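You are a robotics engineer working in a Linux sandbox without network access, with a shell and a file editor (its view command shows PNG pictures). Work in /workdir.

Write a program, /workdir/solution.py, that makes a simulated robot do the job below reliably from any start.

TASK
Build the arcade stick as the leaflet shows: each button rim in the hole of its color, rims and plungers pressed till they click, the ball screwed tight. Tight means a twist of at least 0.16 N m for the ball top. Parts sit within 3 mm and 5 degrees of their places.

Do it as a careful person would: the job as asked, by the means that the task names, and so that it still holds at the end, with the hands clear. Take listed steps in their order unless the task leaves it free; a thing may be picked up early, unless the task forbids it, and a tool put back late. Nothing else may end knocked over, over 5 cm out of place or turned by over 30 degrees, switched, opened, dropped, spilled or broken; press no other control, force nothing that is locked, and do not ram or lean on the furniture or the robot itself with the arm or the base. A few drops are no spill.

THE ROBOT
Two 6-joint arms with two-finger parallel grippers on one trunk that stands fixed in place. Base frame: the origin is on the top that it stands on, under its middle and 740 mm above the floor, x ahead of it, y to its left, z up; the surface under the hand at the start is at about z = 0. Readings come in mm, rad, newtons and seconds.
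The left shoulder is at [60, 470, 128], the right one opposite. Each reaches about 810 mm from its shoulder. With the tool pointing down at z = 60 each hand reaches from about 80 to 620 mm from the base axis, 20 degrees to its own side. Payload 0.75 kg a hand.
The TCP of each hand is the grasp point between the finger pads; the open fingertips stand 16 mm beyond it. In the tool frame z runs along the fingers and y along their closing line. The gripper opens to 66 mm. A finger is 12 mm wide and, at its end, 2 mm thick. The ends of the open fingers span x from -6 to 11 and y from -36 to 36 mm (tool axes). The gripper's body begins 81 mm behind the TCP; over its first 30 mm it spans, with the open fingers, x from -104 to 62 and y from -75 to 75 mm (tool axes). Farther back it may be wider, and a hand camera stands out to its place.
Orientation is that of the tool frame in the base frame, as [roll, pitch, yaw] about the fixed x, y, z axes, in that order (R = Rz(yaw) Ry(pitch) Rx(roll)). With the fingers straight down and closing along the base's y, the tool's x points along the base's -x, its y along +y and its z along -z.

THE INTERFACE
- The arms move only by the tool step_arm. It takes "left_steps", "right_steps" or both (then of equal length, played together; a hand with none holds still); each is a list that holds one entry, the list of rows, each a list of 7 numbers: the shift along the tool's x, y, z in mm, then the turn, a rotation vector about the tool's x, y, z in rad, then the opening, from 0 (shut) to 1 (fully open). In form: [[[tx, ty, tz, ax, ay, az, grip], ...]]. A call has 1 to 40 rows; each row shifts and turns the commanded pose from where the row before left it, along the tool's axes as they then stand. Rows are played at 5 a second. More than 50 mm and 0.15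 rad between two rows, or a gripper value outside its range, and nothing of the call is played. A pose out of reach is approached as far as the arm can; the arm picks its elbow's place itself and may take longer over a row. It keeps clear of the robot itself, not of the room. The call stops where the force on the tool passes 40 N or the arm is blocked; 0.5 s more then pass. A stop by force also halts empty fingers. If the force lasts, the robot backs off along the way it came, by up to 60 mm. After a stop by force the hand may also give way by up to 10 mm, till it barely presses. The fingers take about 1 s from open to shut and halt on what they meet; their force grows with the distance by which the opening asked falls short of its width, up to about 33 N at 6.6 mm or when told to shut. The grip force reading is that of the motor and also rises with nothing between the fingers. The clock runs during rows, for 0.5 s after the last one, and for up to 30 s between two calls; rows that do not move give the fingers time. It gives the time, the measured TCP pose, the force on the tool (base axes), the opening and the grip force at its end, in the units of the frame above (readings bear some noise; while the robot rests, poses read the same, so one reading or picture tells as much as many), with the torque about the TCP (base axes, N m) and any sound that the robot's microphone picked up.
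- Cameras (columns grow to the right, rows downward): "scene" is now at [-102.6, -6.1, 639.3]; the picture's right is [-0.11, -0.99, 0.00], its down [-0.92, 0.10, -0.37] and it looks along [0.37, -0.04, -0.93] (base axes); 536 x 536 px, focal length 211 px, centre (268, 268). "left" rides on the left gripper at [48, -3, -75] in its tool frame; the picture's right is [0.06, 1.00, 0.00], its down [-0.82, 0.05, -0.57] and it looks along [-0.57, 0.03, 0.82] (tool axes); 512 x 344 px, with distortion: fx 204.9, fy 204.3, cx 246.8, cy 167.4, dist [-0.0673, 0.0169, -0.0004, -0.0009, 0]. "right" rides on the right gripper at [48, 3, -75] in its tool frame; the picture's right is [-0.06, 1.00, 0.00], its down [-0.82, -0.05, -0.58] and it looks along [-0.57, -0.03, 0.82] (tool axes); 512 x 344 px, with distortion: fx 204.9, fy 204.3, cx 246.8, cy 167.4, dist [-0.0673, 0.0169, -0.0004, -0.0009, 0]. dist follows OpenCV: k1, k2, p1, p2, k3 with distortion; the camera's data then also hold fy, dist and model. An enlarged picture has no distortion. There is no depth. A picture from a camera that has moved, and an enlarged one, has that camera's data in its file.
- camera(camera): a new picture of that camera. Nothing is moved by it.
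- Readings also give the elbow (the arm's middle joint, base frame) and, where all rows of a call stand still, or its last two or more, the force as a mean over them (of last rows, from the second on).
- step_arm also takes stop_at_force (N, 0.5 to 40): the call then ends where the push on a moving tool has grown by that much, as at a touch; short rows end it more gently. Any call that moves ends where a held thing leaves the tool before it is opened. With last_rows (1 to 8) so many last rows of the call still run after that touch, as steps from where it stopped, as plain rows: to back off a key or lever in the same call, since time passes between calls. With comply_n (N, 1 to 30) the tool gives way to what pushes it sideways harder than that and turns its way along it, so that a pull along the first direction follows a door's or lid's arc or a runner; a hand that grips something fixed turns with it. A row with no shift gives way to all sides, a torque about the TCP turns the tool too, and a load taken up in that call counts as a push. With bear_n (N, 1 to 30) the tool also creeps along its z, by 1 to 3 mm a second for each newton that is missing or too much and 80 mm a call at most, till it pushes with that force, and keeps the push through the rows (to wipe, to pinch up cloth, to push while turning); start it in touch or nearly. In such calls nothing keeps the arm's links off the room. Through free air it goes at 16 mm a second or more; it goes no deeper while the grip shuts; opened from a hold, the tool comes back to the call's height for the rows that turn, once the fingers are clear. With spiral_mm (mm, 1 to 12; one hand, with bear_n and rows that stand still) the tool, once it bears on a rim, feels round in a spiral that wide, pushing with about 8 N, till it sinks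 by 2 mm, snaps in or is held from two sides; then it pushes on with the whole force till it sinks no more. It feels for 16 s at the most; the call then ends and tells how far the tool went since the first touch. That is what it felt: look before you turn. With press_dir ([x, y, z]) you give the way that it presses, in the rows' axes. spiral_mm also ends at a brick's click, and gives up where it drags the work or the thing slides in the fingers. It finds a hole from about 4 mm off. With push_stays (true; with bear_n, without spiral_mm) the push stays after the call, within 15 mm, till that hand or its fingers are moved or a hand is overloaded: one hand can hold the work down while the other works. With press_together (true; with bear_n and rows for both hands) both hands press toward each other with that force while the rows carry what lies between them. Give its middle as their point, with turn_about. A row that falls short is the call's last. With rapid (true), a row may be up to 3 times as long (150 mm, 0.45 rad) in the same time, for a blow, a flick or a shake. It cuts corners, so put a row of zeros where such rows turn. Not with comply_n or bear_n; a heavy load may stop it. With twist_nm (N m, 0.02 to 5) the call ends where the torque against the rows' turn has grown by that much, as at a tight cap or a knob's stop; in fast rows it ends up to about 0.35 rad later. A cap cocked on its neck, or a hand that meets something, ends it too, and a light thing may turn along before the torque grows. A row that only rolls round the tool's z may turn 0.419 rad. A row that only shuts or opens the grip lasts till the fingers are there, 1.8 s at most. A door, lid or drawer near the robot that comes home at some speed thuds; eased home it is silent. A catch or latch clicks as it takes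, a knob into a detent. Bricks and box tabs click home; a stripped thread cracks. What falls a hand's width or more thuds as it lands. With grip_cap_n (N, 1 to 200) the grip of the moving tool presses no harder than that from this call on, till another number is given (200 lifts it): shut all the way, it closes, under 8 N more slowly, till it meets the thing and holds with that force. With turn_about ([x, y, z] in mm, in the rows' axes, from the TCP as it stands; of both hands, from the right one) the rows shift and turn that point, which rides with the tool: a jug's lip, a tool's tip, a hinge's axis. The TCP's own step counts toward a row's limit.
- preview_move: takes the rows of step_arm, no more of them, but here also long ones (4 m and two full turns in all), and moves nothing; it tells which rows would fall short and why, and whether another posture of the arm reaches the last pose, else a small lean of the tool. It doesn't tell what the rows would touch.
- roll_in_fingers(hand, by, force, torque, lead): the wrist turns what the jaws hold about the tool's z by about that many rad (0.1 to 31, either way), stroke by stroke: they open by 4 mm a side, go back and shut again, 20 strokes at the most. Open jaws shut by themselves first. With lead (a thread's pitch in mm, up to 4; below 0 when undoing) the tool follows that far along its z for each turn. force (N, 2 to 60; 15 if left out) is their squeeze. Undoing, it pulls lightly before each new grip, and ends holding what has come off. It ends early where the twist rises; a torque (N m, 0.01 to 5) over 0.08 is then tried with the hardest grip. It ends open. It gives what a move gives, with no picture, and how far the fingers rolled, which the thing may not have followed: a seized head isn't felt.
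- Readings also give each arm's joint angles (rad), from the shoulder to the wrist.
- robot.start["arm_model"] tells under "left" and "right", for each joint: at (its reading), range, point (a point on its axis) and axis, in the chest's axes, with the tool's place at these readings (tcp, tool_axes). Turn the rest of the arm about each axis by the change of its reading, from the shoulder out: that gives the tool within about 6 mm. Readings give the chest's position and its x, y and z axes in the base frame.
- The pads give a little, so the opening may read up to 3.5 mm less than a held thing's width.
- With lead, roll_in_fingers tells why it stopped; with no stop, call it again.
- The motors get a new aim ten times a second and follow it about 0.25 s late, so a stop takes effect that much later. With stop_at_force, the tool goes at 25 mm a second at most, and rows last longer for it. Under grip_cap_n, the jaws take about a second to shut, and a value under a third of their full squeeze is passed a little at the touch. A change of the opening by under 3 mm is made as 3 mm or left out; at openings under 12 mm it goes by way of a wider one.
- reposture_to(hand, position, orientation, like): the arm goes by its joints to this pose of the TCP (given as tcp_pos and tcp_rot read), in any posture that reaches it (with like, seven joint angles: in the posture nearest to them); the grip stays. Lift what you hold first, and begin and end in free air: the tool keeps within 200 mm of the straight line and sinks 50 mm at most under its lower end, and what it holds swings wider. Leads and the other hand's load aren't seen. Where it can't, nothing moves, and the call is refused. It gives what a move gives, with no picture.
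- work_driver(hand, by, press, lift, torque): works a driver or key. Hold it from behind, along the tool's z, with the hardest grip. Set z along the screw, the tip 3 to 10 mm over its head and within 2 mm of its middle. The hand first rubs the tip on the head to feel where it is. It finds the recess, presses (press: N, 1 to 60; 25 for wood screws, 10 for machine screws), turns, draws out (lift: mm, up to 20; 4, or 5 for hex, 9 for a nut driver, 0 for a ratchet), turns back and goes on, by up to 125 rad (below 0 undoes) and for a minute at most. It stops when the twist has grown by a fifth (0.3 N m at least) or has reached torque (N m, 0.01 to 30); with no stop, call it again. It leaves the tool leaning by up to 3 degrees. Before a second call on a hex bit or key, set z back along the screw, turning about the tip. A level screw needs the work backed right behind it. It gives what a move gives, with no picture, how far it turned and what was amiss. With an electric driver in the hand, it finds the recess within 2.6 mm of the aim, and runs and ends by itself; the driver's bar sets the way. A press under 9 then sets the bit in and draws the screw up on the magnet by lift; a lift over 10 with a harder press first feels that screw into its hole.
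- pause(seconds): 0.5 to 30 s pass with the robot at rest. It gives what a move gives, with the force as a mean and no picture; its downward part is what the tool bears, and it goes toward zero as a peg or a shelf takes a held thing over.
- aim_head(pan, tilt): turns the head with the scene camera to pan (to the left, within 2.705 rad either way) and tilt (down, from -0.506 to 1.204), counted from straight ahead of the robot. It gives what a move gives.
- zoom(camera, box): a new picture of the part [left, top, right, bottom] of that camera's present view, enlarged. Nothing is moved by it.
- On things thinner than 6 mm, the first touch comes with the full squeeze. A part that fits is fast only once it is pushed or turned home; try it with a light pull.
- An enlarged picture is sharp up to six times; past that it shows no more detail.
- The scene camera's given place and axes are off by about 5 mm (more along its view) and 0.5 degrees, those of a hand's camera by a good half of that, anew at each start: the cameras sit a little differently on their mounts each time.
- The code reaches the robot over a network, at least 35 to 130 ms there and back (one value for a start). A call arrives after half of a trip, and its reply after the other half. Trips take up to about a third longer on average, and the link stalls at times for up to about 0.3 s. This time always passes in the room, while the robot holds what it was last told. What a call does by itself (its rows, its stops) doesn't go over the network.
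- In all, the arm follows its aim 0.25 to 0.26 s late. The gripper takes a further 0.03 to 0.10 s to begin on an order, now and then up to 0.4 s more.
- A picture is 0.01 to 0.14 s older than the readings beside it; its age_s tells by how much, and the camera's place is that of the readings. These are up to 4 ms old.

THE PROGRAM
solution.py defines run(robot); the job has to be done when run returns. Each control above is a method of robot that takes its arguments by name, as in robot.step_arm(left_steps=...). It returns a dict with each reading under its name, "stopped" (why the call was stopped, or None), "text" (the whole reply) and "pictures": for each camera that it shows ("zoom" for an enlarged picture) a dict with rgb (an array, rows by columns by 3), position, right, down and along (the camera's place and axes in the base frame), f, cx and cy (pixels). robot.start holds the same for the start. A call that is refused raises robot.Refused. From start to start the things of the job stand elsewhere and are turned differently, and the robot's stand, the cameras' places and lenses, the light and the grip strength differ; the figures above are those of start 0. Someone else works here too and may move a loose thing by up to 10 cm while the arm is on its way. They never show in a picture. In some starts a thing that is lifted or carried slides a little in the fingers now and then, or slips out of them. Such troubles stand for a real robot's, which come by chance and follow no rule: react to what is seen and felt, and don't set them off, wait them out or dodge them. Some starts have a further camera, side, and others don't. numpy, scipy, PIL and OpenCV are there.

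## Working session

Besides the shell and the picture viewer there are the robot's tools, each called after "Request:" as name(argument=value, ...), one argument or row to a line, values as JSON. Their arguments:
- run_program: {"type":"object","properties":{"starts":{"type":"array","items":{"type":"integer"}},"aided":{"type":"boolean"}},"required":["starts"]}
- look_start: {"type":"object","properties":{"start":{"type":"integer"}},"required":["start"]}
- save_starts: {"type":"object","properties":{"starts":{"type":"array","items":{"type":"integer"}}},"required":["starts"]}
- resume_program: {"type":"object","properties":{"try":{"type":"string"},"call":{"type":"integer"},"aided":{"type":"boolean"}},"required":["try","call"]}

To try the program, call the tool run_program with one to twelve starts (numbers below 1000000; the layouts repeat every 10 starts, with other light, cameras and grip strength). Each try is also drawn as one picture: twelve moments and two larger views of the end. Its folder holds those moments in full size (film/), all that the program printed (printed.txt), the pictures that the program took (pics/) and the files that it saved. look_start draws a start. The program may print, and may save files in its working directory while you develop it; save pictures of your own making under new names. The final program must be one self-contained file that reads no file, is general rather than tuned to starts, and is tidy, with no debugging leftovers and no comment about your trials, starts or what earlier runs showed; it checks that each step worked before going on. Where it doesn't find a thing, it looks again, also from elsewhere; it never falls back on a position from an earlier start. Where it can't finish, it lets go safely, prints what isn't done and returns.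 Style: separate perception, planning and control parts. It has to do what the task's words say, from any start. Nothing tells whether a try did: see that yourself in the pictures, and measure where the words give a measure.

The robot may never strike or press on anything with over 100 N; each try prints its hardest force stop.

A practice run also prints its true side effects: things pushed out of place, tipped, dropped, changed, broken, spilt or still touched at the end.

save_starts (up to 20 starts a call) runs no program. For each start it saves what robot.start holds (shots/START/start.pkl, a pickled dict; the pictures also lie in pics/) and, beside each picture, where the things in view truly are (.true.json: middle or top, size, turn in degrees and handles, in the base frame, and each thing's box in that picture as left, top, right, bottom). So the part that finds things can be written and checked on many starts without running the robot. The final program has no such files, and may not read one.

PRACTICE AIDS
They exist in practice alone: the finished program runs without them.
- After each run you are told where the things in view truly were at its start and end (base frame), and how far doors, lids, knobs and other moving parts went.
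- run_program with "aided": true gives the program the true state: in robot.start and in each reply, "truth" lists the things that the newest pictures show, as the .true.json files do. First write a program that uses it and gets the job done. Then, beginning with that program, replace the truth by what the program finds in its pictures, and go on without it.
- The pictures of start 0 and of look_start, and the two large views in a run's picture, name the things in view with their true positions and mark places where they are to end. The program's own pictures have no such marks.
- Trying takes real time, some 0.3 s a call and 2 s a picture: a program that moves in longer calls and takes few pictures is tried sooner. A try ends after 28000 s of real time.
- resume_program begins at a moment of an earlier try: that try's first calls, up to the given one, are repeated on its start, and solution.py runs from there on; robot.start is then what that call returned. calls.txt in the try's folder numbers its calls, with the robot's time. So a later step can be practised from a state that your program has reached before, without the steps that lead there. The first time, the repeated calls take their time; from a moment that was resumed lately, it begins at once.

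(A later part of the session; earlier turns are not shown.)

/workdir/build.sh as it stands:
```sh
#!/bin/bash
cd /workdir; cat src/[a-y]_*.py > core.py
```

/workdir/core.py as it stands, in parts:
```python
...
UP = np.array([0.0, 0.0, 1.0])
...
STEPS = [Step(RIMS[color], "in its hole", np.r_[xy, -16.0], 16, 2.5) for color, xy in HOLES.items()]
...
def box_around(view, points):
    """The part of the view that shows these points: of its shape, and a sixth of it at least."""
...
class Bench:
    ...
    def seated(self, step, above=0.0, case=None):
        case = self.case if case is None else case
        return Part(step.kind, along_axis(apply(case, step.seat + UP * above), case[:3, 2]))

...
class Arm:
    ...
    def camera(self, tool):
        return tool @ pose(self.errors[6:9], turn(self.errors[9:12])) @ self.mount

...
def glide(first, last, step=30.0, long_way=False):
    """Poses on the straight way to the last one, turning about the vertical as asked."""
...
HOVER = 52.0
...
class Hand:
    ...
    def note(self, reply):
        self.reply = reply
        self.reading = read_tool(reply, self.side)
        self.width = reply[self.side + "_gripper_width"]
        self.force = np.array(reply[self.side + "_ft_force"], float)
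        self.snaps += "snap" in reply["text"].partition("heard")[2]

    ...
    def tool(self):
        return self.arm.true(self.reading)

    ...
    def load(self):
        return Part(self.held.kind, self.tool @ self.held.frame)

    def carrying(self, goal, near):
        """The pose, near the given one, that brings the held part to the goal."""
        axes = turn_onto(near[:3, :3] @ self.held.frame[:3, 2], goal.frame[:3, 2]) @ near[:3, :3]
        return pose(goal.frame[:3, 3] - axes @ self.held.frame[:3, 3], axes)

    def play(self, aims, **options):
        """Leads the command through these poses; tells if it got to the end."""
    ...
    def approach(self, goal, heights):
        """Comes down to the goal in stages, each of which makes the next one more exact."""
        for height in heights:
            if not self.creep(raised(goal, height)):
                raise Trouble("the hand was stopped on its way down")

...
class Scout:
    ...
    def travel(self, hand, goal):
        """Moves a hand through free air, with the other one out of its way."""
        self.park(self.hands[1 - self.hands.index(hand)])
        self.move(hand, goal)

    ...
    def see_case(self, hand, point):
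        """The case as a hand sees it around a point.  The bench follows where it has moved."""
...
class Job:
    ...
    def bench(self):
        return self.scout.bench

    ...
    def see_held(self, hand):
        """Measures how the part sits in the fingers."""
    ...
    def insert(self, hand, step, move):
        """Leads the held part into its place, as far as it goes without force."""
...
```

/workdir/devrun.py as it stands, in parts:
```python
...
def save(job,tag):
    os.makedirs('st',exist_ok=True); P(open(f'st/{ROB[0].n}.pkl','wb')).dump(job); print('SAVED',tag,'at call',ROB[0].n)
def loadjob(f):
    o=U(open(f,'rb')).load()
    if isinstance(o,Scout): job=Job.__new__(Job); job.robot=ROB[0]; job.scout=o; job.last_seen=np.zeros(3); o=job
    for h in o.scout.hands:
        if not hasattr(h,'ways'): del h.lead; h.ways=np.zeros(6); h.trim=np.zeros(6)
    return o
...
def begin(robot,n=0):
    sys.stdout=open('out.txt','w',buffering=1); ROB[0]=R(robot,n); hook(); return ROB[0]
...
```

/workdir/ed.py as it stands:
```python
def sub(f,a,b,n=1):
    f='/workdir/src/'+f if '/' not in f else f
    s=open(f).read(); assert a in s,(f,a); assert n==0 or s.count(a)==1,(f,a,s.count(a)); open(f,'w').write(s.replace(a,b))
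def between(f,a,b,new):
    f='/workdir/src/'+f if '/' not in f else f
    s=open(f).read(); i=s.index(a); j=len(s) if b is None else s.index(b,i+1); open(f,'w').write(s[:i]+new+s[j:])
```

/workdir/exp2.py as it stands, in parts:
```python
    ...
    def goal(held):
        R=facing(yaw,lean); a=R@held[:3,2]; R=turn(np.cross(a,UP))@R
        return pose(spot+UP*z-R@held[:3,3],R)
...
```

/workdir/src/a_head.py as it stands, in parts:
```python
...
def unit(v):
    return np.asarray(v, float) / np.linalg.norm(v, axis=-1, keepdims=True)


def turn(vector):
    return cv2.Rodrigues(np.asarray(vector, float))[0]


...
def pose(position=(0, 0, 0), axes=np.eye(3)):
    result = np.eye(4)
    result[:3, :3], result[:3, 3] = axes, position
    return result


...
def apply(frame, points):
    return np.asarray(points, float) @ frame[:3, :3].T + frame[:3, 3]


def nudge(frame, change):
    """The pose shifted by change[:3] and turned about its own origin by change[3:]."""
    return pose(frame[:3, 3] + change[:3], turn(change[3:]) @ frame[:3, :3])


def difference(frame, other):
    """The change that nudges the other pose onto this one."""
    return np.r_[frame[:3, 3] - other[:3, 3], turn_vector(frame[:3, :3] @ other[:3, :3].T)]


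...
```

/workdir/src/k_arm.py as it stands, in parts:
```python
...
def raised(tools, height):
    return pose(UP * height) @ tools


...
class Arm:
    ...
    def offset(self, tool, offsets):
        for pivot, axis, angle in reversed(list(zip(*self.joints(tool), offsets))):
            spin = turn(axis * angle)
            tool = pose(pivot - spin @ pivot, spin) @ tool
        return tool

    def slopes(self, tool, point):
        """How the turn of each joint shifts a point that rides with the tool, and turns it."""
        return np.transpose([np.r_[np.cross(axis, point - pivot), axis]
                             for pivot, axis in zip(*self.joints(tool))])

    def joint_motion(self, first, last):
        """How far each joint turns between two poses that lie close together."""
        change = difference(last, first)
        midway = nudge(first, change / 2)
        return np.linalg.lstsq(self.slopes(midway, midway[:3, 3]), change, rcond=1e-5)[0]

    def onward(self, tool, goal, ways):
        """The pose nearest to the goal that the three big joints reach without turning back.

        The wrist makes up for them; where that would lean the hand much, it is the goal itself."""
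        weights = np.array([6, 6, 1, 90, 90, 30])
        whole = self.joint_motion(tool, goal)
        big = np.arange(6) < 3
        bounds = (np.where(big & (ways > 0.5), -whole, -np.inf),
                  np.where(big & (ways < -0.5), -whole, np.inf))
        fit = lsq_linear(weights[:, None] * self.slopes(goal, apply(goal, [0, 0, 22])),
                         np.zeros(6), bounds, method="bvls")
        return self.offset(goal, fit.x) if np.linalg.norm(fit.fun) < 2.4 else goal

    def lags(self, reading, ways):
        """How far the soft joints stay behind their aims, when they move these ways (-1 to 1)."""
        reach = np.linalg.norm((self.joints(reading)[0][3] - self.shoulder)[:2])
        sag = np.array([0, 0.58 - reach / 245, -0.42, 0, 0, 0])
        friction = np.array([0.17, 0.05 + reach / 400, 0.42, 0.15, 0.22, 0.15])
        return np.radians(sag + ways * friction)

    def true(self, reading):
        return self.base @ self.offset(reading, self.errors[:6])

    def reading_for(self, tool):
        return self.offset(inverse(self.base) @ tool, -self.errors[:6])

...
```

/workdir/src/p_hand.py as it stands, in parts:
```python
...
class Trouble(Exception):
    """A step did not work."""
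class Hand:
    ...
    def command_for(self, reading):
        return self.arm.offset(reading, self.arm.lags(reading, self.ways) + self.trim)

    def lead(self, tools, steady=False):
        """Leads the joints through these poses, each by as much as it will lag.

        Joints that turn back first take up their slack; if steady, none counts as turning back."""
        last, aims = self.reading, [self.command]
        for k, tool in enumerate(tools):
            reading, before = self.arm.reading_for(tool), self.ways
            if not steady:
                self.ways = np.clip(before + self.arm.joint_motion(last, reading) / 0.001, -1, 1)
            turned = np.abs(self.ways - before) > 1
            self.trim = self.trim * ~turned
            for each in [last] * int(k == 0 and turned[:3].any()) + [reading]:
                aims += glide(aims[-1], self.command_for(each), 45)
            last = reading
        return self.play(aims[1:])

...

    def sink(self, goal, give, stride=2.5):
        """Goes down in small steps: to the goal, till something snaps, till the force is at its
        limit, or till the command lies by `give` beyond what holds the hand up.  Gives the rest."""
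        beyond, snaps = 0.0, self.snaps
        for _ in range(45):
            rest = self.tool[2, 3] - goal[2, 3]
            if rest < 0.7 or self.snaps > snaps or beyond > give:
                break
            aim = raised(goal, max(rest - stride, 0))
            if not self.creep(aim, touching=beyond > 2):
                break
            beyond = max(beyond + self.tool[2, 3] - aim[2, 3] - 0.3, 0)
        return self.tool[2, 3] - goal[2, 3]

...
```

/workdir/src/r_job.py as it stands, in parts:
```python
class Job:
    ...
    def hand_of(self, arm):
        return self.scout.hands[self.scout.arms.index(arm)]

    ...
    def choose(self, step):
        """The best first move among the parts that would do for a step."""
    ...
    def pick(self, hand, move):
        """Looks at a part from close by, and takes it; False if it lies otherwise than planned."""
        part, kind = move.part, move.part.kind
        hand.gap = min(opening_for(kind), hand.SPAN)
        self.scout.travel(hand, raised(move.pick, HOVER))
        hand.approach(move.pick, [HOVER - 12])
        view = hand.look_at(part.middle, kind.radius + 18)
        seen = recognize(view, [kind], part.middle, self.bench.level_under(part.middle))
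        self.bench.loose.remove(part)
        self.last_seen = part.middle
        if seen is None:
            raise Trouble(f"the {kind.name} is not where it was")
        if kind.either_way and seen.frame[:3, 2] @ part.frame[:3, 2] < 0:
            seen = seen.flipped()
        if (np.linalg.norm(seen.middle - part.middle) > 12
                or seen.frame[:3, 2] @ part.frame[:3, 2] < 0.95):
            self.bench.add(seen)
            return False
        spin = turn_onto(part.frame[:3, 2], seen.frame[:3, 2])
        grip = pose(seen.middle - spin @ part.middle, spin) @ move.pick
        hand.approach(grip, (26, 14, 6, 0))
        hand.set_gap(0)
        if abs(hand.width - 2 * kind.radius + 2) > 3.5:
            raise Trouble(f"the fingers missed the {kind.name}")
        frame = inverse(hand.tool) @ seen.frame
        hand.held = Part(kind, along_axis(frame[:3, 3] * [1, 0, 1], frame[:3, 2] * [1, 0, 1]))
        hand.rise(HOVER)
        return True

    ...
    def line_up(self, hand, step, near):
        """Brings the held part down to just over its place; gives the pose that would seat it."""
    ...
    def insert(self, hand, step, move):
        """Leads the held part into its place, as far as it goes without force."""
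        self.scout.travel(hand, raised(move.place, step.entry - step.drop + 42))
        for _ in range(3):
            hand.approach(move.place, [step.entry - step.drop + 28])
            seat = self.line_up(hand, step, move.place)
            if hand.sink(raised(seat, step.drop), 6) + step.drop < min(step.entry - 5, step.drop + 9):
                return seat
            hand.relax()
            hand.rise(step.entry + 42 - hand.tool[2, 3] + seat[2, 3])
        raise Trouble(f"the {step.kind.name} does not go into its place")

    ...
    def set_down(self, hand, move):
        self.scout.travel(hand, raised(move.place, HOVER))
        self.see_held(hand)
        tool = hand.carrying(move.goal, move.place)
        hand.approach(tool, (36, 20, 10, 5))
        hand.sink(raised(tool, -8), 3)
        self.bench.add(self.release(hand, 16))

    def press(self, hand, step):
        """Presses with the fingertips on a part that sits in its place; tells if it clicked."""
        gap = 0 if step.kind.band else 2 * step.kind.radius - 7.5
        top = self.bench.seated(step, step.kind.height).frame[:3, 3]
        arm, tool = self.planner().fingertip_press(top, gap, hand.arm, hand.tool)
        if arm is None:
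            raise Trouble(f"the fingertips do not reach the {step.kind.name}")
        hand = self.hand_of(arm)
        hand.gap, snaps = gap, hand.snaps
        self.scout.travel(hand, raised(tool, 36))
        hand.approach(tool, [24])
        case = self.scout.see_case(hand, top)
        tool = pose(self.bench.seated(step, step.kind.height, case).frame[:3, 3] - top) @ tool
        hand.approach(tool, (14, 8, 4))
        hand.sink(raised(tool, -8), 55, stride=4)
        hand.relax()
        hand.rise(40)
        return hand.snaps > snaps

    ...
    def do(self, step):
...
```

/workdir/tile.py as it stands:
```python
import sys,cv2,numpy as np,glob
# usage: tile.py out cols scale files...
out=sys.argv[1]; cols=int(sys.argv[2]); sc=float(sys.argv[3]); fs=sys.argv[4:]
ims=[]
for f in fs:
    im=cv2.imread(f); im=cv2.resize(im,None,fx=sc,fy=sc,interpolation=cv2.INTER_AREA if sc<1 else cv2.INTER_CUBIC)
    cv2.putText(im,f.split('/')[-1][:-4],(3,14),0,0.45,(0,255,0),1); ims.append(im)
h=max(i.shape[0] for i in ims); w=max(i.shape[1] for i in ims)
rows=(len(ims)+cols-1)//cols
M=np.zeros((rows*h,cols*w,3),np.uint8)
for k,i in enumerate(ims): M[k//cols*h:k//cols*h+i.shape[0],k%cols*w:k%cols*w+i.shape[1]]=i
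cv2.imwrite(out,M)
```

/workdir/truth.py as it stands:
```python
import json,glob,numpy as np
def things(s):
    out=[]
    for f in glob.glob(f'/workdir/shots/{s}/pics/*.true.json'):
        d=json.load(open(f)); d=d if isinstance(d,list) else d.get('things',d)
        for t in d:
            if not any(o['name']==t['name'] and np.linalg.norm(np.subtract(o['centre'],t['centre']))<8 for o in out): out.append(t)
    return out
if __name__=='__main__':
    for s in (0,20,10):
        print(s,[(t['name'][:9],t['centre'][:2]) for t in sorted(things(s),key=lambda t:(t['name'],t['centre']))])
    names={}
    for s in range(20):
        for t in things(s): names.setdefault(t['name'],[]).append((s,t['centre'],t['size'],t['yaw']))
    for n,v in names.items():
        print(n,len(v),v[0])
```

```bash
cd /workdir && cat > solution.py <<'E'
import sys; sys.path.insert(0,'/workdir')
from devrun import *
STATE='runs/020_start0/st/442.pkl'
def tr(rep,tag=''):
    for t in rep.get('truth',[]):
        if any(k in t['name'] for k in ('ball','sleeve','case')): print('   TRUE',tag,{k:v for k,v in t.items() if k not in('box','size')})
def show(r,hand,tag):
    print(tag,hand.tool[:3,3],hand.tool[:3,2]*57.3,'foot',hand.load.frame[:3,3],'w',hand.width,'F',hand.force,hand.reply[hand.side+'_ft_torque'],hand.reply[hand.side+'_joint angles'],hand.reply['time'])
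    hand.lens.camera=hand.arm.camera(hand.tool)
    tr(r.zoom(camera=hand.side,box=box_around(hand.lens,hand.load.middle+45*np.vstack([np.eye(3),-np.eye(3)]))))
def run(robot):
    r=begin(robot,442)
    try:
        job=loadjob('/workdir/'+STATE); step=STEPS[-1]; hand=job.scout.hands[1]
        place=hand.carrying(job.bench.seated(step,step.entry),hand.tool)
        for heights in ((18,12),(7,3)):
            job.see_held(hand)
            case=job.scout.see_case(hand,job.bench.seated(step,step.entry).frame[:3,3])
            entry=hand.carrying(job.bench.seated(step,step.entry,case),place); print('entry',entry[:3,3],'foot',job.bench.seated(step,step.entry,case).frame[:3,3])
            hand.approach(entry,heights)
        show(r,hand,'lined up'); save(job,'lined')
        hand.play([hand.command]*8,bear_n=4); show(r,hand,'bear')
        hand.play([hand.command]*4,bear_n=8,spiral_mm=3); show(r,hand,'spiral'); save(job,'spiral')
        for k in range(2):
            hand.play([hand.command@pose((0,0,0),turn([0,0,0.2*i])) for i in range(1,7)],bear_n=6,twist_nm=0.2); show(r,hand,'turn')
        save(job,'turned')
    except Exception: traceback.print_exc(file=sys.stdout)
E
```

```text
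(no output)
```

Request:
resume_program(
  try="020_start0",
  call=442,
  aided=true,
)

```text
start 0: the program ran to its end; ended at 589 s after 17 calls; force stops 0; side effects: wa ball is still touched; picture: runs/021_start0/film.png
truly, at the start (base frame, mm): arcade stick case middle [208.0, -60.0, 47.0], turned -89.0 degrees; dust cover middle [370.0, -267.0, 15.0], turned -86.0 degrees; shaft sleeve middle [303.0, -456.0, 14.0], turned -64.0 degrees; red button rim middle [253.0, 264.0, 12.0], turned -81.0 degrees; yellow button rim middle [11.0, 285.0, 12.0], turned 122.0 degrees; green button rim middle [316.0, 261.0, 12.0], turned -148.0 degrees; blue button rim middle [327.0, 137.0, 12.0], turned -165.0 degrees; orange button rim middle [491.0, 220.0, 12.0], turned 63.0 degrees; purple button rim middle [70.0, 165.0, 12.0], turned -130.0 degrees; pink button rim middle [414.0, -49.0, 12.0], turned 152.0 degrees; teal button rim middle [401.0, 266.0, 12.0], turned 40.0 degrees; white plunger middle [55.0, -240.0, 11.0], turned -169.0 degrees; white plunger middle [402.0, -175.0, 11.0], turned -86.0 degrees; white plunger middle [6.0, -124.0, 11.0], turned -115.0 degrees; white plunger middle [257.0, -325.0, 11.0], turned 109.0 degrees; white plunger middle [433.0, -456.0, 11.0], turned 101.0 degrees
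truly, at the end (base frame, mm): arcade stick case middle [207.0, -60.0, 47.0], turned -88.0 degrees; dust cover middle [185.0, 31.0, 54.0], turned 108.0 degrees; shaft sleeve middle [184.0, 31.0, 70.0], turned -140.0 degrees; red button rim middle [253.0, 264.0, 12.0], turned -81.0 degrees; yellow button rim middle [11.0, 285.0, 12.0], turned 122.0 degrees; green button rim middle [216.0, -144.0, 48.0], turned -57.0 degrees; blue button rim middle [327.0, 137.0, 12.0], turned -165.0 degrees; orange button rim middle [491.0, 220.0, 12.0], turned 63.0 degrees; purple button rim middle [70.0, 165.0, 12.0], turned -130.0 degrees; pink button rim middle [269.0, -130.0, 48.0], turned 155.0 degrees; teal button rim middle [271.0, -174.0, 48.0], turned 100.0 degrees; white plunger middle [55.0, -240.0, 11.0], turned -169.0 degrees; white plunger middle [402.0, -175.0, 11.0], turned -86.0 degrees; white plunger middle [6.0, -124.0, 11.0], turned -115.0 degrees; white plunger middle [216.0, -144.0, 56.0], turned 137.0 degrees; white plunger middle [433.0, -456.0, 11.0], turned 101.0 degrees
```

```bash
cd /workdir && cat runs/021_start0/out.txt
```

```text
  [443] see_held fit ball 1.0 moved [-0.5 -0.1  1.6  0.   0.   0. ] mid [177.6  31.6 141.3]
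   held [ 0.3  0.5 20.5] [ -0.3  -0.  -57.3] w 32.0
  [444] case 84 moved [ 0.1  1.7 -0.6  0.5 -0.2  0.1]
entry [179.4  30.8 114.7] foot [179.   30.9  94.2]
   [445] creep z=132.7 [-0.4 -0.1  0.5  0.2 -0.3  0.1] trim [-0.1  0.   0.2] F [ 5.7 21.7  2.3]
   [446] creep z=126.7 [-0.6 -1.2  0.1  0.3 -0.3 -0.2] trim [-0.1  0.2 -0.2] F [ 5.3 21.5  2.9]
  [447] see_held fit ball 1.0 moved [ 0.  -0.   0.1  0.   0.   0. ] mid [178.3  29.6 122.5]
   held [ 0.3  0.4 20.4] [ -0.3   0.  -57.3] w 32.0
  [448] case 74 moved [ 0.1  0.1 -0.7  0.4 -0.2  0. ]
entry [179.4  31.  114.3] foot [179.   31.1  93.9]
   [449] creep z=121.3 [-0.6 -1.1  0.5  0.6 -0.3 -0.4] trim [-0.1  0.2 -0.1] F [ 5.4 19.8  2.2]
   [450] creep z=117.3 [ 0.5 -1.2  0.1  1.2 -0.7 -0.3] trim [-0.1  0.4 -0.5] F [ 7.3 21.6  1.9]
lined up [179.9  29.8 117.4] [  1.    1.9 -57.3] foot [179.7  30.3  97. ] w 32.0 F [ 7.3 21.6  1.9] [-0.34, 0.22, 0.0] [1.307, 0.548, 0.0, 1.126, 0.038, 1.433, 0.049] 565.9
   TRUE  {'name': 'arcade stick case', 'centre': [208.0, -60.0, 47.0], 'yaw': -89.0, 'tilt': 0, 'foot_top_z': [0.0, 94.0]}
   TRUE  {'name': 'shaft sleeve', 'centre': [186.0, 32.0, 70.0], 'yaw': -140.0, 'tilt': 0, 'foot_top_z': [56.0, 84.0]}
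SAVED lined at call 451
bear [178.9  30.6 112.2] [  1.4   3.2 -57.2] foot [178.9  31.5  91.8] w 32.0 F [ 3.8 13.1  9.7] [-0.48, 0.34, 0.0] [1.309, 0.536, 0.0, 1.166, 0.038, 1.384, 0.051] 568.1
   TRUE  {'name': 'arcade stick case', 'centre': [208.0, -60.0, 47.0], 'yaw': -88.0, 'tilt': 0, 'foot_top_z': [0.0, 94.0]}
   TRUE  {'name': 'shaft sleeve', 'centre': [185.0, 32.0, 70.0], 'yaw': -140.0, 'tilt': 0, 'foot_top_z': [56.0, 84.0]}
  [454] step_arm:  the right tool went since the first touch: [-0.2, -0.2, -1.2]
spiral [178.5  30.3 110.8] [  3.7   6.9 -56.8] foot [179.3  32.6  90.6] w 31.7 F [ 9.6 25.2 14.9] [-0.5, -0.28, 0.1] [1.319, 0.482, 0.0, 1.265, 0.01, 1.265, 0.079] 585.3
   TRUE  {'name': 'arcade stick case', 'centre': [208.0, -60.0, 47.0], 'yaw': -88.0, 'tilt': 0, 'foot_top_z': [0.0, 94.0]}
   TRUE  {'name': 'shaft sleeve', 'centre': [185.0, 32.0, 70.0], 'yaw': -140.0, 'tilt': 0, 'foot_top_z': [56.0, 84.0]}
SAVED spiral at call 455
turn [176.8  30.3 108.6] [  3.3   6.9 -56.8] foot [177.6  33.2  88.4] w 31.3 F [ 6.1 15.8  9.7] [-0.67, -0.12, 0.1] [1.321, 0.48, 0.0, 1.274, 0.017, 1.258, 1.253] 587.1
   TRUE  {'name': 'arcade stick case', 'centre': [207.0, -60.0, 47.0], 'yaw': -88.0, 'tilt': 0, 'foot_top_z': [0.0, 94.0]}
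   TRUE  {'name': 'shaft sleeve', 'centre': [185.0, 32.0, 70.0], 'yaw': -140.0, 'tilt': 0, 'foot_top_z': [56.0, 84.0]}
turn [177.4  31.2 107.7] [  3.4   7.2 -56.7] foot [178.9  34.3  87.6] w 31.1 F [4.8 8.4 4.5] [0.57, -0.57, 0.05] [1.321, 0.482, 0.0, 1.278, 0.017, 1.248, 2.45] 588.9
   TRUE  {'name': 'arcade stick case', 'centre': [207.0, -60.0, 47.0], 'yaw': -88.0, 'tilt': 0, 'foot_top_z': [0.0, 94.0]}
   TRUE  {'name': 'shaft sleeve', 'centre': [184.0, 31.0, 70.0], 'yaw': -140.0, 'tilt': 0, 'foot_top_z': [56.0, 84.0]}
SAVED turned at call 459
```

```bash
cd /workdir && python3 tile.py a.png 3 0.8 $(ls runs/021_start0/pics/*zoom*.png | tail -5)
```

```text
(no output)
```

View /workdir/a.png

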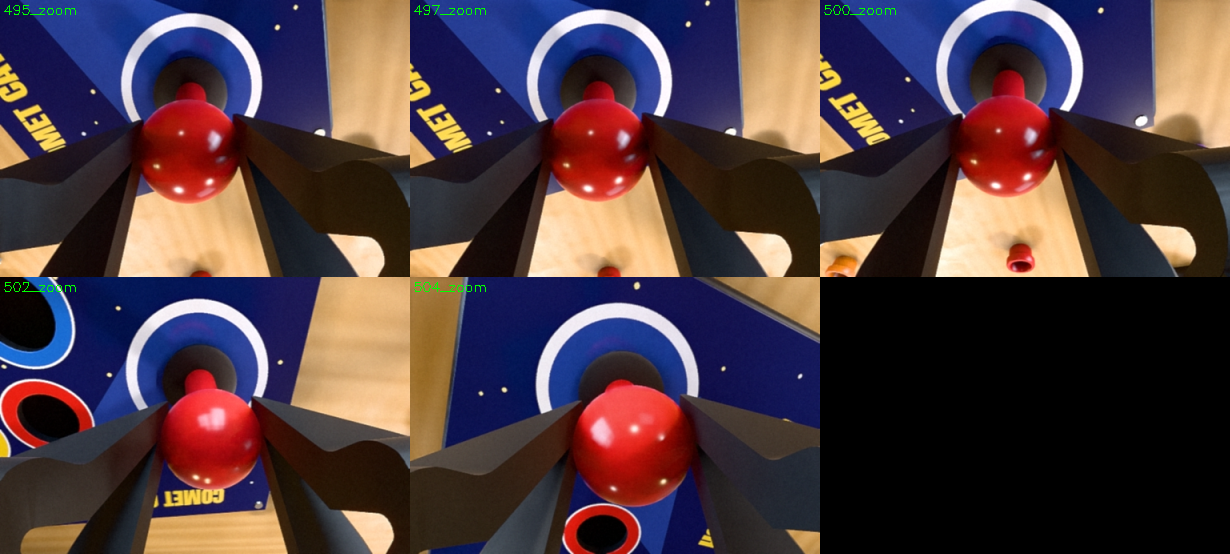

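```bash
cd /workdir && python3 truth.py | tail -22 | cut -c1-200; grep -l -i '"[a-z ]*ball' shots/*/pics/*.true.json | head -30; ls runs/021_start0/pics | tail; cat runs/021_start0/printed.txt | tail
```

```text
0 [('arcade st', [208.0, -60.0]), ('blue butt', [327.0, 137.0]), ('dust cove', [370.0, -267.0]), ('green but', [316.0, 261.0]), ('orange bu', [491.0, 220.0]), ('pink butt', [414.0, -49.0]), ('purple b
20 [('arcade st', [208.0, -60.0]), ('blue butt', [327.0, 137.0]), ('dust cove', [370.0, -267.0]), ('green but', [316.0, 261.0]), ('orange bu', [491.0, 220.0]), ('pink butt', [414.0, -49.0]), ('purple 
10 [('arcade st', [208.0, -60.0]), ('blue butt', [327.0, 137.0]), ('dust cove', [370.0, -267.0]), ('green but', [316.0, 261.0]), ('orange bu', [491.0, 220.0]), ('pink butt', [414.0, -49.0]), ('purple 
arcade stick case 20 (0, [208.0, -60.0, 47.0], [298.0, 182.0, 94.0], -89.0)
dust cover 20 (0, [370.0, -267.0, 15.0], [38.0, 36.0, 4.0], -86.0)
shaft sleeve 20 (0, [303.0, -456.0, 14.0], [15.0, 15.0, 28.0], -64.0)
red button rim 20 (0, [253.0, 264.0, 12.0], [35.0, 33.0, 24.0], -81.0)
yellow button rim 20 (0, [11.0, 285.0, 12.0], [35.0, 33.0, 24.0], 122.0)
green button rim 20 (0, [316.0, 261.0, 12.0], [35.0, 33.0, 24.0], -148.0)
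blue button rim 20 (0, [327.0, 137.0, 12.0], [35.0, 33.0, 24.0], -165.0)
orange button rim 20 (0, [491.0, 220.0, 12.0], [35.0, 33.0, 24.0], 63.0)
purple button rim 20 (0, [70.0, 165.0, 12.0], [35.0, 33.0, 24.0], -130.0)
pink button rim 20 (0, [414.0, -49.0, 12.0], [29.0, 28.0, 24.0], 152.0)
teal button rim 20 (0, [401.0, 266.0, 12.0], [29.0, 28.0, 24.0], 40.0)
white plunger 98 (0, [55.0, -240.0, 11.0], [24.0, 24.0, 23.0], -169.0)
ball top 1 (6, [405.0, -142.0, 16.0], [34.0, 34.0, 32.0], -112.0)
peg block 1 (6, [411.0, -311.0, 11.0], [190.0, 48.0, 21.0], -98.0)
shots/27/pics/000_left.true.json
shots/27/pics/000_right.true.json
shots/27/pics/000_scene.true.json
shots/27/pics/000_side.true.json
shots/6/pics/000_left.true.json
shots/6/pics/000_right.true.json
shots/6/pics/000_scene.true.json
shots/6/pics/000_side.true.json
495_zoom.json
495_zoom.png
497_zoom.json
497_zoom.png
500_zoom.json
500_zoom.png
502_zoom.json
502_zoom.png
504_zoom.json
504_zoom.png
```

View /workdir/runs/021_start0/film.png

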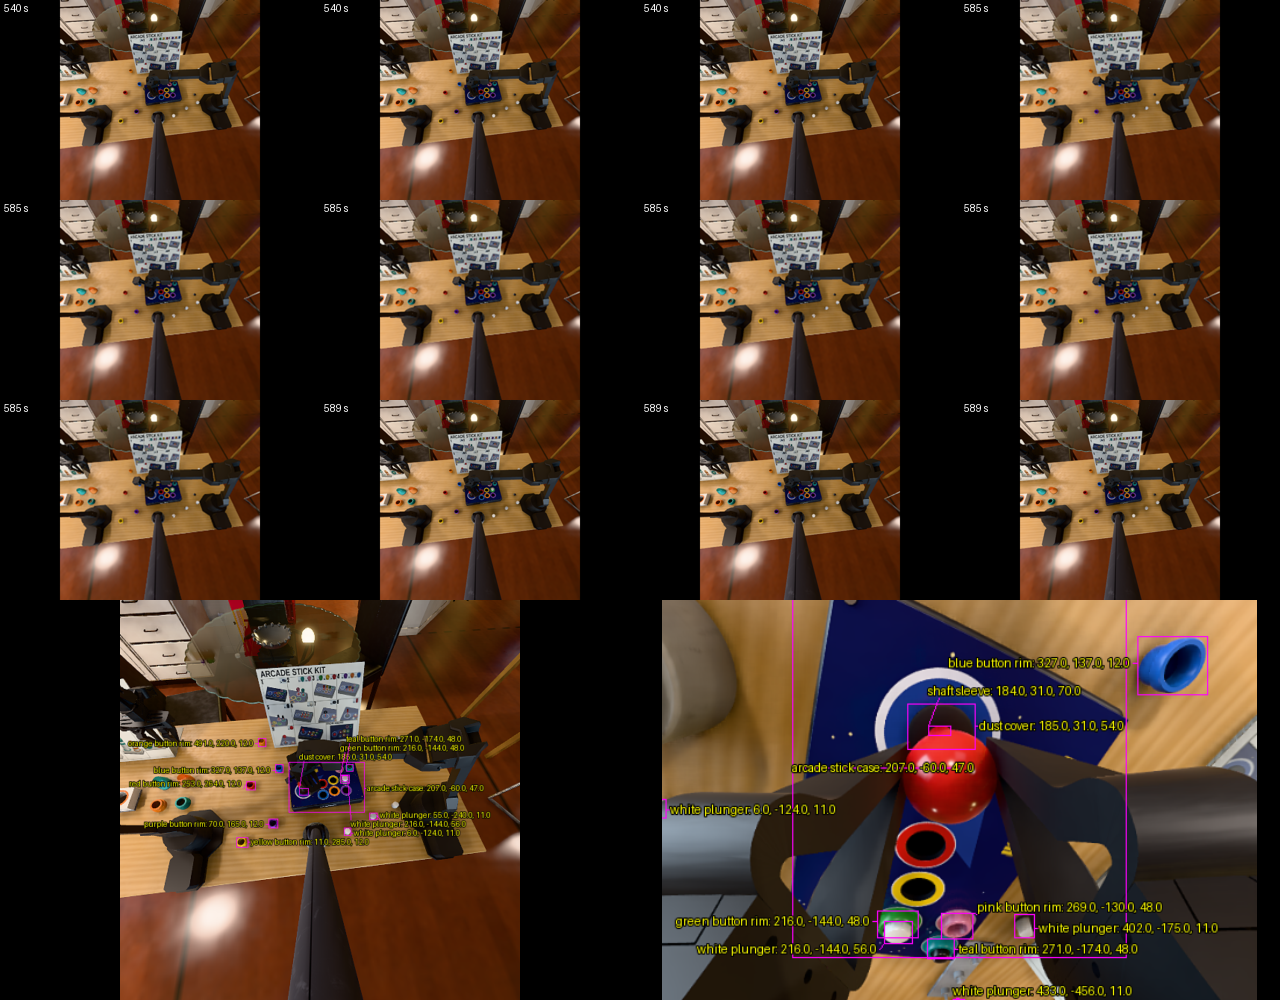

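```bash
cd /workdir && python3 - <<'E'
from ed import *
between('k_arm.py','    def onward','    def lags','''    def over(self, goal, height):
        """A pose above the goal and a little inward, so that shoulder and elbow only sink to it."""
        inward = unit((self.shoulder - goal[:3, 3]) * [1, 1, 0])
        return pose(height * (UP + 0.12 * inward)) @ goal

    def onward(self, tool, goal, swing):
        """The pose nearest to the goal with shoulder and elbow not rising, and the base going on
        with its swing.  The wrist makes up for them, unless that would lean the hand much."""
        weights = np.array([6, 6, 1, 90, 90, 30])
        ways, whole = np.r_[swing, 1, 1, 0, 0, 0], self.joint_motion(tool, goal)
        fit = lsq_linear(weights[:, None] * self.slopes(goal, apply(goal, [0, 0, 22])), np.zeros(6),
                         (np.where(ways > 0.5, -whole, -np.inf), np.where(ways < -0.5, -whole, np.inf)),
                         method="bvls")
        return self.offset(goal, fit.x) if np.linalg.norm(fit.fun) < 2.6 else goal

''')
between('p_hand.py','    def lead(','    def sink','''    def lead(self, tools, bias=0):
        """Leads the joints through these poses, each by as much as it will lag.

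        Joints that turn back first take up their slack.  A bias keeps one leaning that way."""
        last, aims = self.reading, [self.command]
        for k, tool in enumerate(tools):
            reading, before = self.arm.reading_for(tool), self.ways
            self.ways = np.clip(before + bias + self.arm.joint_motion(last, reading) / 0.001, -1, 1)
            turned = np.abs(self.ways - before) > 0.9
            self.trim = self.trim * ~turned
            for each in [last] * int(k == 0 and turned[:3].any()) + [reading]:
                aims += glide(aims[-1], self.command_for(each), 45)
            last = reading
        return self.play(aims[1:])

    def follow(self, tools):
        self.trim = np.zeros(6)
        return self.lead(tools)

    def creep(self, goal, touching=False):
        """One short move.  What the arm falls short by goes into the trim for the next one."""
        aim = self.arm.onward(self.reading, self.arm.reading_for(goal), self.ways[0])
        bias = 100 * self.ways if touching else np.array([0, 2, 2, 0, 0, 0])
        if not self.lead(glide(self.tool, self.arm.true(aim), 7), bias):
            return False
        gains = np.array([0.3, 0.3, 1, 0.2, 0.2, 0.2]) if touching else 0.6
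        short = gains * difference(aim, self.reading)
        self.trim = self.trim + self.arm.joint_motion(self.reading, nudge(self.reading, short))
        return True

    def approach(self, goal, heights):
        """Comes down to the goal in stages, each of which makes the next one more exact."""
        for height in heights:
            if not self.creep(self.arm.over(goal, height)):
                raise Trouble("the hand was stopped on its way down")

''')
sub('r_job.py','self.scout.travel(hand, raised(move.pick, HOVER))','self.scout.travel(hand, hand.arm.over(move.pick, HOVER))')
sub('r_job.py','self.scout.travel(hand, raised(move.place, step.entry - step.drop + 42))','self.scout.travel(hand, hand.arm.over(move.place, step.entry - step.drop + 42))')
sub('r_job.py','self.scout.travel(hand, raised(move.place, HOVER))','self.scout.travel(hand, hand.arm.over(move.place, HOVER))')
sub('r_job.py','self.scout.travel(hand, raised(tool, 36))','self.scout.travel(hand, hand.arm.over(tool, 36))')
E
./build.sh; cat > solution.py <<'E'
import sys; sys.path.insert(0,'/workdir')
from devrun import *
STATE='runs/014_start6/st/127.pkl'
def run(robot):
    r=begin(robot,127)
    try:
        job=loadjob('/workdir/'+STATE)
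        for k in (16,17):
            job.do(STEPS[k]); save(job,str(STEPS[k]))
        step=STEPS[-1]
        move=job.choose(step); hand=job.hand_of(move.arm); job.pick(hand,move)
        job.scout.travel(hand, hand.arm.over(move.place, step.entry - step.drop + 42))
        hand.approach(move.place, [step.entry - step.drop + 28])
        save(job,'hover')
        seat=job.line_up(hand,step,move.place); print('seat',seat[:3,3])
        save(job,'lined')
    except Exception: traceback.print_exc(file=sys.stdout)
E
```

```text
(no output)
```

Request:
resume_program(
  try="014_start6",
  call=127,
)

```text
start 6: the program ran to its end; ended at 291 s after 97 calls; force stops 0; side effects: wa ball is still touched; picture: runs/022_start6/film.png
truly, at the start (base frame, mm): arcade stick case middle [341.0, 9.0, 47.0], turned -1.0 degrees; dust cover middle [420.0, -244.0, 15.0], turned -98.0 degrees; shaft sleeve middle [299.0, -402.0, 14.0], turned -11.0 degrees; red button rim middle [461.0, 273.0, 12.0], turned -141.0 degrees; yellow button rim middle [251.0, 161.0, 12.0], turned 136.0 degrees; green button rim middle [427.0, 146.0, 12.0], turned 74.0 degrees; blue button rim middle [238.0, 299.0, 12.0], turned 63.0 degrees; orange button rim middle [477.0, 390.0, 12.0], turned -19.0 degrees; purple button rim middle [154.0, 237.0, 12.0], turned 87.0 degrees; pink button rim middle [302.0, 275.0, 12.0], turned -131.0 degrees; teal button rim middle [174.0, 326.0, 12.0], turned 125.0 degrees; white plunger middle [277.0, -172.0, 11.0], turned -54.0 degrees; white plunger middle [589.0, -363.0, 11.0], turned -162.0 degrees; white plunger middle [515.0, -366.0, 11.0], turned -126.0 degrees; ball top middle [405.0, -142.0, 16.0], turned -112.0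 degrees; peg block middle [411.0, -311.0, 11.0], turned -98.0 degrees
truly, at the end (base frame, mm): arcade stick case middle [341.0, 9.0, 47.0], turned -1.0 degrees; dust cover middle [249.0, -10.0, 54.0], turned -69.0 degrees; shaft sleeve middle [248.0, -10.0, 70.0], turned -87.0 degrees; red button rim middle [461.0, 273.0, 12.0], turned -141.0 degrees; yellow button rim middle [251.0, 161.0, 12.0], turned 136.0 degrees; green button rim middle [427.0, 146.0, 12.0], turned 74.0 degrees; blue button rim middle [238.0, 299.0, 12.0], turned 63.0 degrees; orange button rim middle [477.0, 390.0, 12.0], turned -19.0 degrees; purple button rim middle [154.0, 237.0, 12.0], turned 87.0 degrees; pink button rim middle [302.0, 275.0, 12.0], turned -131.0 degrees; teal button rim middle [174.0, 326.0, 12.0], turned 125.0 degrees; white plunger middle [277.0, -172.0, 11.0], turned -54.0 degrees; white plunger middle [143.0, 56.0, 11.0], turned -179.0 degrees; white plunger middle [515.0, -366.0, 11.0], turned -126.0 degrees; ball top middle [249.0, -11.0, 109.0], turned -83.0 degrees; orange bottle hood middle [360.0, 600.0, 24.0], turned -90.0 degrees
```

```bash
cd /workdir && cat runs/022_start6/out.txt
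```

```text
== [127] t=0/158 dust cover on the shaft from [ 414.3 -246.2   14.8] [0. 0. 1.] arm 1 final cost 0.9 pick z [0.03, 0.13, -0.99] place z [-0.03, 0.13, -0.99]
 [128] t=190/162 move right [ 407.6 -254.8   80.1] off [-1.2  0.6  1.3 -0.   0.   0.3]
   [129] creep z=68.1 [-1.   0.6  0.9 -0.4  0.2  0.1] trim [-0.1 -0.   0.1] F [1.2 0.6 5.9]
  [130] identify black -> dust cover 0.94 [ 414.2 -246.4   14. ] [0. 0. 1.]
   [131] creep z=53.3 [-0.6  0.5 -1.2 -0.4 -0.2 -0.1] trim [-0.1 -0.   0. ] F [1.6 0.1 5.6]
   [132] creep z=41.3 [-0.7 -0.2  0.4 -0.6 -0.3 -0. ] trim [-0.1  0.1 -0.1] F [1.3 0.3 5.5]
   [133] creep z=33.3 [ 0.4  0.3 -0.4 -0.4 -0.5 -0.5] trim [-0.1  0.1 -0.2] F [2.1 1.2 5.7]
   [134] creep z=27.3 [-0.7  0.3  0.1 -0.7 -0.2 -0.3] trim [-0.2  0.1 -0.2] F [ 0.6 -0.4  4.2]
   [136] gap 0 -> 35.9 [ 411.8 -251.3   27. ]
   [137] rise 52.0 [ 410.9 -251.8   78.5]
 [138] t=203/182 move right [245.1 -23.  150.8] off [ 0.7  1.2 -1.2 -0.3  0.1 -0.1]
   [139] creep z=136.8 [-2.2  1.7  0.2 -0.2  0.   0.1] trim [-0.2 -0.1  0.3] F [0.2 2.4 5. ]
  [140] see_held fit dust cover 1.0 moved [-1.1 -0.2 -0.1 -0.1 -0.   0. ] mid [241.  -14.7 123.9]
   held [ 3.6 -1.1 15.2] [  7.1  -0.  -56.9] w 35.9
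  [141] case 157 moved [-0.6 -0.5  0.3  0.1  0.1 -0.1]
   [142] creep z=125.0 [-1.5 -1.8 -0.8 -0.4 -0.6 -0.3] trim [-0.2 -0.  -0. ] F [-0.5 -3.6  2.7]
   [143] creep z=117.0 [-0.4  0.2  0.6 -0.3 -0.6 -0.5] trim [-0.2  0.  -0. ] F [0.8 0.6 5.2]
  [144] see_held fit dust cover 1.0 moved [0.1 0.  0.3 0.2 0.1 0. ] mid [246.4  -9.9 104.7]
   held [ 3.7 -1.  14.9] [  6.8   0.  -56.9] w 35.9
  [145] case 135 moved [ 0.2 -0.1  0.3  0.1  0.   0. ]
   [146] creep z=112.6 [ 0.2  0.8  0.1 -0.  -0.6 -0.2] trim [-0.2  0.  -0. ] F [0.7 2.4 5.3]
   [147] creep z=110.1 [-0.2  0.2 -1.6 -0.4 -0.4 -0.2] trim [-0.2 -0.1 -0. ] F [-1.6 -3.3  3. ]
   [148] creep z=106.0 [-0.3  0.5  1.2 -0.2 -0.5 -0.2] trim [-0.2 -0.1  0.1] F [1.  0.9 6.2]
   [149] creep z=104.7 [-0.3  0.3 -0.6 -0.4 -0.4 -0.2] trim [-0.2 -0.2  0.3] F [0.4 1.3 5.6]
   [150] creep z=101.6 [-0.  -0.   0.5 -0.4 -0.4 -0.2] trim [-0.2 -0.2  0.4] F [0.7 2.3 4.8]
   [151] creep z=99.6 [-0.7  0.4  0.2 -0.1 -0.3 -0.3] trim [-0.2 -0.2  0.4] F [0.4 1.8 5.1]
   [152] creep z=97.2 [-0.4  0.6  0.7  0.  -0.3 -0.3] trim [-0.2 -0.2  0.4] F [0.7 1.7 5.6]
   [153] creep z=95.5 [-0.7 -0.3 -0.8 -0.1 -0.4 -0.2] trim [-0.2 -0.1  0.1] F [1.  2.5 5.5]
   [154] creep z=92.1 [-0.3  0.5 -0.1 -0.1 -0.5 -0.1] trim [-0.2 -0.1  0.1] F [-0.1  1.   6. ]
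   [155] creep z=89.5 [-0.5  0.2 -1.  -0.3 -0.3 -0.2] trim [-0.2 -0.2  0.1] F [-2.  -4.2  2.2]
   [156] creep z=86.0 [ 0.1  0.3  0.9 -0.4 -0.3 -0.3] trim [-0.2 -0.3  0.4] F [-0.2 -1.2  4.4]
   [157] creep z=84.4 [-0.4 -0.3 -0.2 -0.4 -0.4 -0.3] trim [-0.2 -0.2  0.3] F [2.2 2.2 5.3]
   [158] creep z=81.7 [-0.8  0.4  0.6 -0.1 -0.3 -0.3] trim [-0.2 -0.2  0.3] F [0.5 2.2 5.2]
   [159] creep z=79.8 [-1.  -0.2  0.5 -0.1 -0.4 -0. ] trim [-0.2 -0.1  0.2] F [0.6 1.6 5.4]
   [160] creep z=77.8 [-0.3  0.4 -0.5 -0.1 -0.5 -0.1] trim [-0.2 -0.1  0.2] F [0.8 1.6 4.5]
   [161] creep z=74.8 [-0.3  0.5  0.4 -0.1 -0.5 -0.3] trim [-0.2 -0.1  0.1] F [1.  2.  5.7]
   [162] creep z=72.7 [ 0.1 -0.4 -0.1 -0.1 -0.5 -0.3] trim [-0.2  0.  -0. ] F [1.2 2.6 6.1]
   [163] creep z=70.1 [-0.5 -0.7 -1.9 -0.5 -0.2 -0.3] trim [-0.2 -0.1 -0. ] F [-2.5 -6.6  3. ]
   [163] sink rest -1.4
   [165] gap 45.8 -> 46.0 [248.7 -15.2  68.3]
   [166] rise 52.0 [248.2 -15.1 121.5]
SAVED dust cover on the shaft at call 166
== [166] t=226/224 sleeve on the shaft from [ 290.  -401.6   12.6] [0. 0. 1.] arm 1 final cost 1.5 pick z [-0.13, 0.0, -0.99] place z [-0.03, 0.13, -0.99]
 [167] t=231/229 move right [ 289.5 -403.3   79.6] off [-0.1 -1.1  1.6 -0.3 -0.1 -0.3]
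   [168] creep z=67.6 [-0.1 -1.2  1.4 -0.3 -0.1 -0.4] trim [-0.   0.1  0. ] F [0.6 0.2 5.6]
  [169] identify red -> sleeve 0.98 [ 290.2 -402.8   14.8] [0. 0. 1.]
   [170] creep z=55.8 [-1.5  0.5 -0.5  0.2 -0.1  0. ] trim [-0.   0.3 -0.2] F [1.2 0.4 5.4]
   [171] creep z=43.8 [ 0.1 -0.7  0.2 -0.1  0.4  0.2] trim [ 0.   0.2 -0. ] F [0.  0.4 6.1]
   [172] creep z=35.8 [ 0.9 -0.1 -0.1  0.1  0.  -0.1] trim [0.1 0.1 0.1] F [ 2.  -0.5  6.1]
   [173] creep z=29.8 [ 0.2 -0.1  0.5  0.1  0.  -0.4] trim [0.1 0.1 0.1] F [1.6 0.7 6.7]
   [175] gap 0 -> 13.4 [ 295.3 -403.1   30. ]
   [176] rise 52.0 [ 294.9 -403.5   82.1]
 [177] t=244/244 move right [244.9 -23.2 165. ] off [ 0.5 -0.  -0.5 -0.3 -0.   0.3]
   [178] creep z=151.0 [ 0.2  0.8  0.1 -0.1  0.1  0.1] trim [-0.  -0.1  0.2] F [1.6 0.7 5.7]
  [179] see_held fit sleeve 1.0 moved [-0.8 -1.2 -0.1  0.2  0.1 -0. ] mid [243.6 -17.2 135.8]
   held [ 0.3 -1.1 29.6] [  7.5   0.  -56.8] w 13.4
  [180] case 181 moved [0.1 0.3 0.3 0.2 0.1 0. ]
   [181] creep z=139.6 [-1.4 -1.5 -1.4 -0.5  0.2 -0. ] trim [-0.  -0.2  0.2] F [-2.9 -4.4  1.9]
   [182] creep z=131.6 [-0.6  0.1  1.3  0.1 -0.4 -0.1] trim [-0.1 -0.1  0.1] F [0.9 1.3 5.4]
  [183] see_held fit sleeve 1.0 moved [ 0.5  0.3  0.3 -0.1 -0.  -0. ] mid [246.8  -9.6 117.9]
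   held [ 0.4 -0.5 29.3] [  7.7  -0.  -56.8] w 13.4
  [184] case 155 moved [-0.   0.2  0.3  0.2  0.   0. ]
   [185] creep z=127.3 [ 0.3  0.6  0.5 -0.  -0.4 -0.1] trim [-0.1 -0.1  0.2] F [0.3 1.6 5.8]
   [186] creep z=124.8 [-0.  -0.1  0.6 -0.  -0.4 -0.1] trim [-0.1  0.   0.1] F [0.7 2.1 5. ]
   [187] creep z=122.9 [-1.1  0.3  0.  -0.  -0.  -0.4] trim [-0.1  0.1  0.1] F [0.5 1.7 4.2]
   [188] creep z=120.4 [-0.7  0.1 -0.3  0.  -0.2 -0.1] trim [-0.1  0.1 -0.1] F [0.9 1.4 6.2]
   [189] creep z=117.6 [-0.8  0.2  0.3  0.  -0.2 -0.1] trim [-0.1  0.2 -0.2] F [1.7 2.4 5.2]
   [190] creep z=115.4 [ 0.2  0.2 -0.2 -0.4 -0.6 -0. ] trim [-0.2  0.1 -0.1] F [1.4 1.3 5.6]
   [191] creep z=112.8 [-0.6  0.4 -0.5 -0.4 -0.2 -0.2] trim [-0.1 -0.   0.1] F [0.5 1.6 6.8]
   [192] creep z=109.8 [-0.4  0.4 -0.1 -0.4 -0.3 -0.3] trim [-0.1 -0.1  0.2] F [0.7 1.6 5.6]
   [193] creep z=107.2 [-0.3  0.4  0.1 -0.4 -0.3 -0.3] trim [-0.1 -0.1  0.3] F [0.1 1.6 5.2]
   [194] creep z=104.8 [-0.1  0.7 -0.3 -0.3 -0.4 -0. ] trim [-0.2 -0.2  0.4] F [1.5 0.9 5.6]
   [195] creep z=102.0 [-0.5 -0.1 -1.3 -0.4 -0.4 -0.1] trim [-0.2 -0.3  0.4] F [1.7 3.1 4.3]
   [196] creep z=98.1 [-0.3 -0.2  0.7 -0.4 -0.6 -0.4] trim [-0.2 -0.3  0.4] F [1.6 2.6 6.3]
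   [197] creep z=96.3 [-0.2 -0.2  0.6 -0.1 -0.4 -0.4] trim [-0.1 -0.2  0.3] F [0.9 2.5 6.4]
   [198] creep z=94.5 [-0.3  0.2  0.6 -0.1 -0.5 -0.4] trim [-0.2 -0.1  0.3] F [1.  1.2 5.5]
   [199] creep z=92.6 [ 0.2 -0.  -0.1 -0.1 -0.5 -0.5] trim [-0.1 -0.   0.2] F [0.3 1.  4.7]
   [200] creep z=90.0 [-0.2 -0.5 -1.  -0.4 -0.3 -0.2] trim [-0.1 -0.1  0.1] F [ 0.8 -1.4  4.1]
   [201] creep z=86.4 [-0.6  0.   0.1 -0.2 -0.4  0.1] trim [-0.1 -0.   0.1] F [0.6 1.6 5.7]
   [201] sink rest 0.3
   [203] gap 22.9 -> 23.3 [248.  -13.9  86.3]
   [204] rise 52.0 [247.4 -13.7 139. ]
SAVED sleeve on the shaft at call 204
== [204] t=266/278 ball on the shaft from [ 400.3 -143.9   18.8] [0. 0. 1.] arm 1 final cost 1.0 pick z [0.0, 0.0, -1.0] place z [0.0, 0.0, -1.0]
 [205] t=273/283 move right [ 395.8 -148.2   76.7] off [-0.4 -1.4  1.3 -0.3  0.1  0.3]
   [206] creep z=64.7 [-0.9  0.7  0.7 -0.2 -0.   0.3] trim [-0.1  0.   0.1] F [3.  1.2 4.9]
  [207] identify red -> ball 0.96 [ 401.1 -144.6   16.8] [0. 0. 1.]
   [208] creep z=48.7 [-0.7  0.8  0.4 -0.4 -0.3  0.4] trim [-0.1  0.   0.1] F [1.7 0.5 5.6]
   [209] creep z=36.7 [-0.8  0.4  0.9 -0.4 -0.4  0.5] trim [-0.1  0.1  0.1] F [1.6 2.6 5.8]
   [210] creep z=28.7 [-1.5 -0.7 -1.7 -0.9 -0.3 -0.1] trim [-0.2  0.  -0. ] F [-1.6 -1.8  4.3]
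   [211] creep z=22.7 [-0.6 -0.1 -0.4 -0.7 -0.7  0.3] trim [-0.2  0.1 -0.1] F [-0.1  0.6  4.6]
   [213] gap 0 -> 32.3 [ 400.8 -145.5   21.7]
   [214] rise 52.0 [ 399.9 -145.6   73.6]
 [215] t=286/297 move right [245.1 -13.7 158.1] off [-2.2 -0.1 -0.1 -0.1  0.3 -0.1]
   [216] creep z=144.1 [-1.4  0.6  0.5 -0.5 -0.1  0.2] trim [-0.1 -0.2  0.4] F [1.2 1.3 4.3]
SAVED hover at call 216
  [217] see_held fit ball 0.98 moved [-0.2 -1.   0.5  0.   0.   0. ] mid [244.3 -12.5 140.2]
   held [ 0.7 -0.7 20.6] [ -0.8  -0.  -57.3] w 32.3
  [218] case 74 moved [ 0.2 -0.3 -0.1  0.3  0.1  0.1]
   [219] creep z=130.5 [-1.  -0.  -1.1 -0.7 -0.1  0.3] trim [-0.1 -0.2  0.3] F [0.5 1.3 5.7]
   [220] creep z=122.5 [-0.2  0.1 -0.  -0.3 -0.5  0.4] trim [-0.1 -0.3  0.4] F [0.6 2.  4.3]
  [221] see_held fit ball 0.98 moved [0.2 0.2 0.5 0.  0.  0. ] mid [247.2 -10.1 118.7]
   held [ 0.3 -0.7 20. ] [ -0.8   0.  -57.3] w 32.3
  [222] case 98 moved [ 0.2 -0.   0.   0.1  0.1 -0. ]
   [223] creep z=118.2 [-0.1  0.2 -0.4 -0.2 -0.5 -0.2] trim [-0.1 -0.3  0.3] F [1.2 1.8 5.6]
   [224] creep z=115.7 [-0.3 -0.8 -1.1 -0.3 -0.5 -0. ] trim [-0.1 -0.2  0.1] F [0.1 1.4 4.3]
seat [247.4  -8.7 103.2]
SAVED lined at call 224
```

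```bash
cd /workdir && cat > solution.py <<'E'
import sys; sys.path.insert(0,'/workdir')
from devrun import *
STATE='runs/022_start6/st/224.pkl'
def tr(rep,tag=''):
    for t in rep.get('truth',[]):
        if any(k in t['name'] for k in ('ball','sleeve','case')): print('   TRUE',tag,{k:v for k,v in t.items() if k not in('box','size')})
def show(r,hand,tag):
    print(tag,hand.tool[:3,3],hand.tool[:3,2]*57.3,'foot',hand.load.frame[:3,3],'w',hand.width,'F',hand.force,hand.reply[hand.side+'_ft_torque'],hand.reply[hand.side+'_joint angles'],hand.reply['time'])
    hand.lens.camera=hand.arm.camera(hand.tool)
    tr(r.zoom(camera=hand.side,box=box_around(hand.lens,hand.load.middle+45*np.vstack([np.eye(3),-np.eye(3)]))))
def run(robot):
    r=begin(robot,224)
    try:
        job=loadjob('/workdir/'+STATE); step=STEPS[-1]; hand=job.scout.hands[1]
        hand.note(r.pause(seconds=0.5))
        show(r,hand,'lined up')
        hand.play([hand.command]*6,bear_n=3); show(r,hand,'bear')
        for k in range(2):
            hand.play([hand.command@pose((0,0,0),turn([0,0,0.2*i])) for i in range(1,7)],bear_n=3,twist_nm=0.2); show(r,hand,'turn')
        save(job,'turned')
        for by in (2.6,2.6,10,31,31):
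            hand.note(r.roll_in_fingers(hand=hand.side,by=by,lead=1.0,torque=0.2)); show(r,hand,'roll')
            if 'twist' in hand.reply['text'] or hand.reply['stopped']: break
    except Exception: traceback.print_exc(file=sys.stdout)
E
```

```text
(no output)
```

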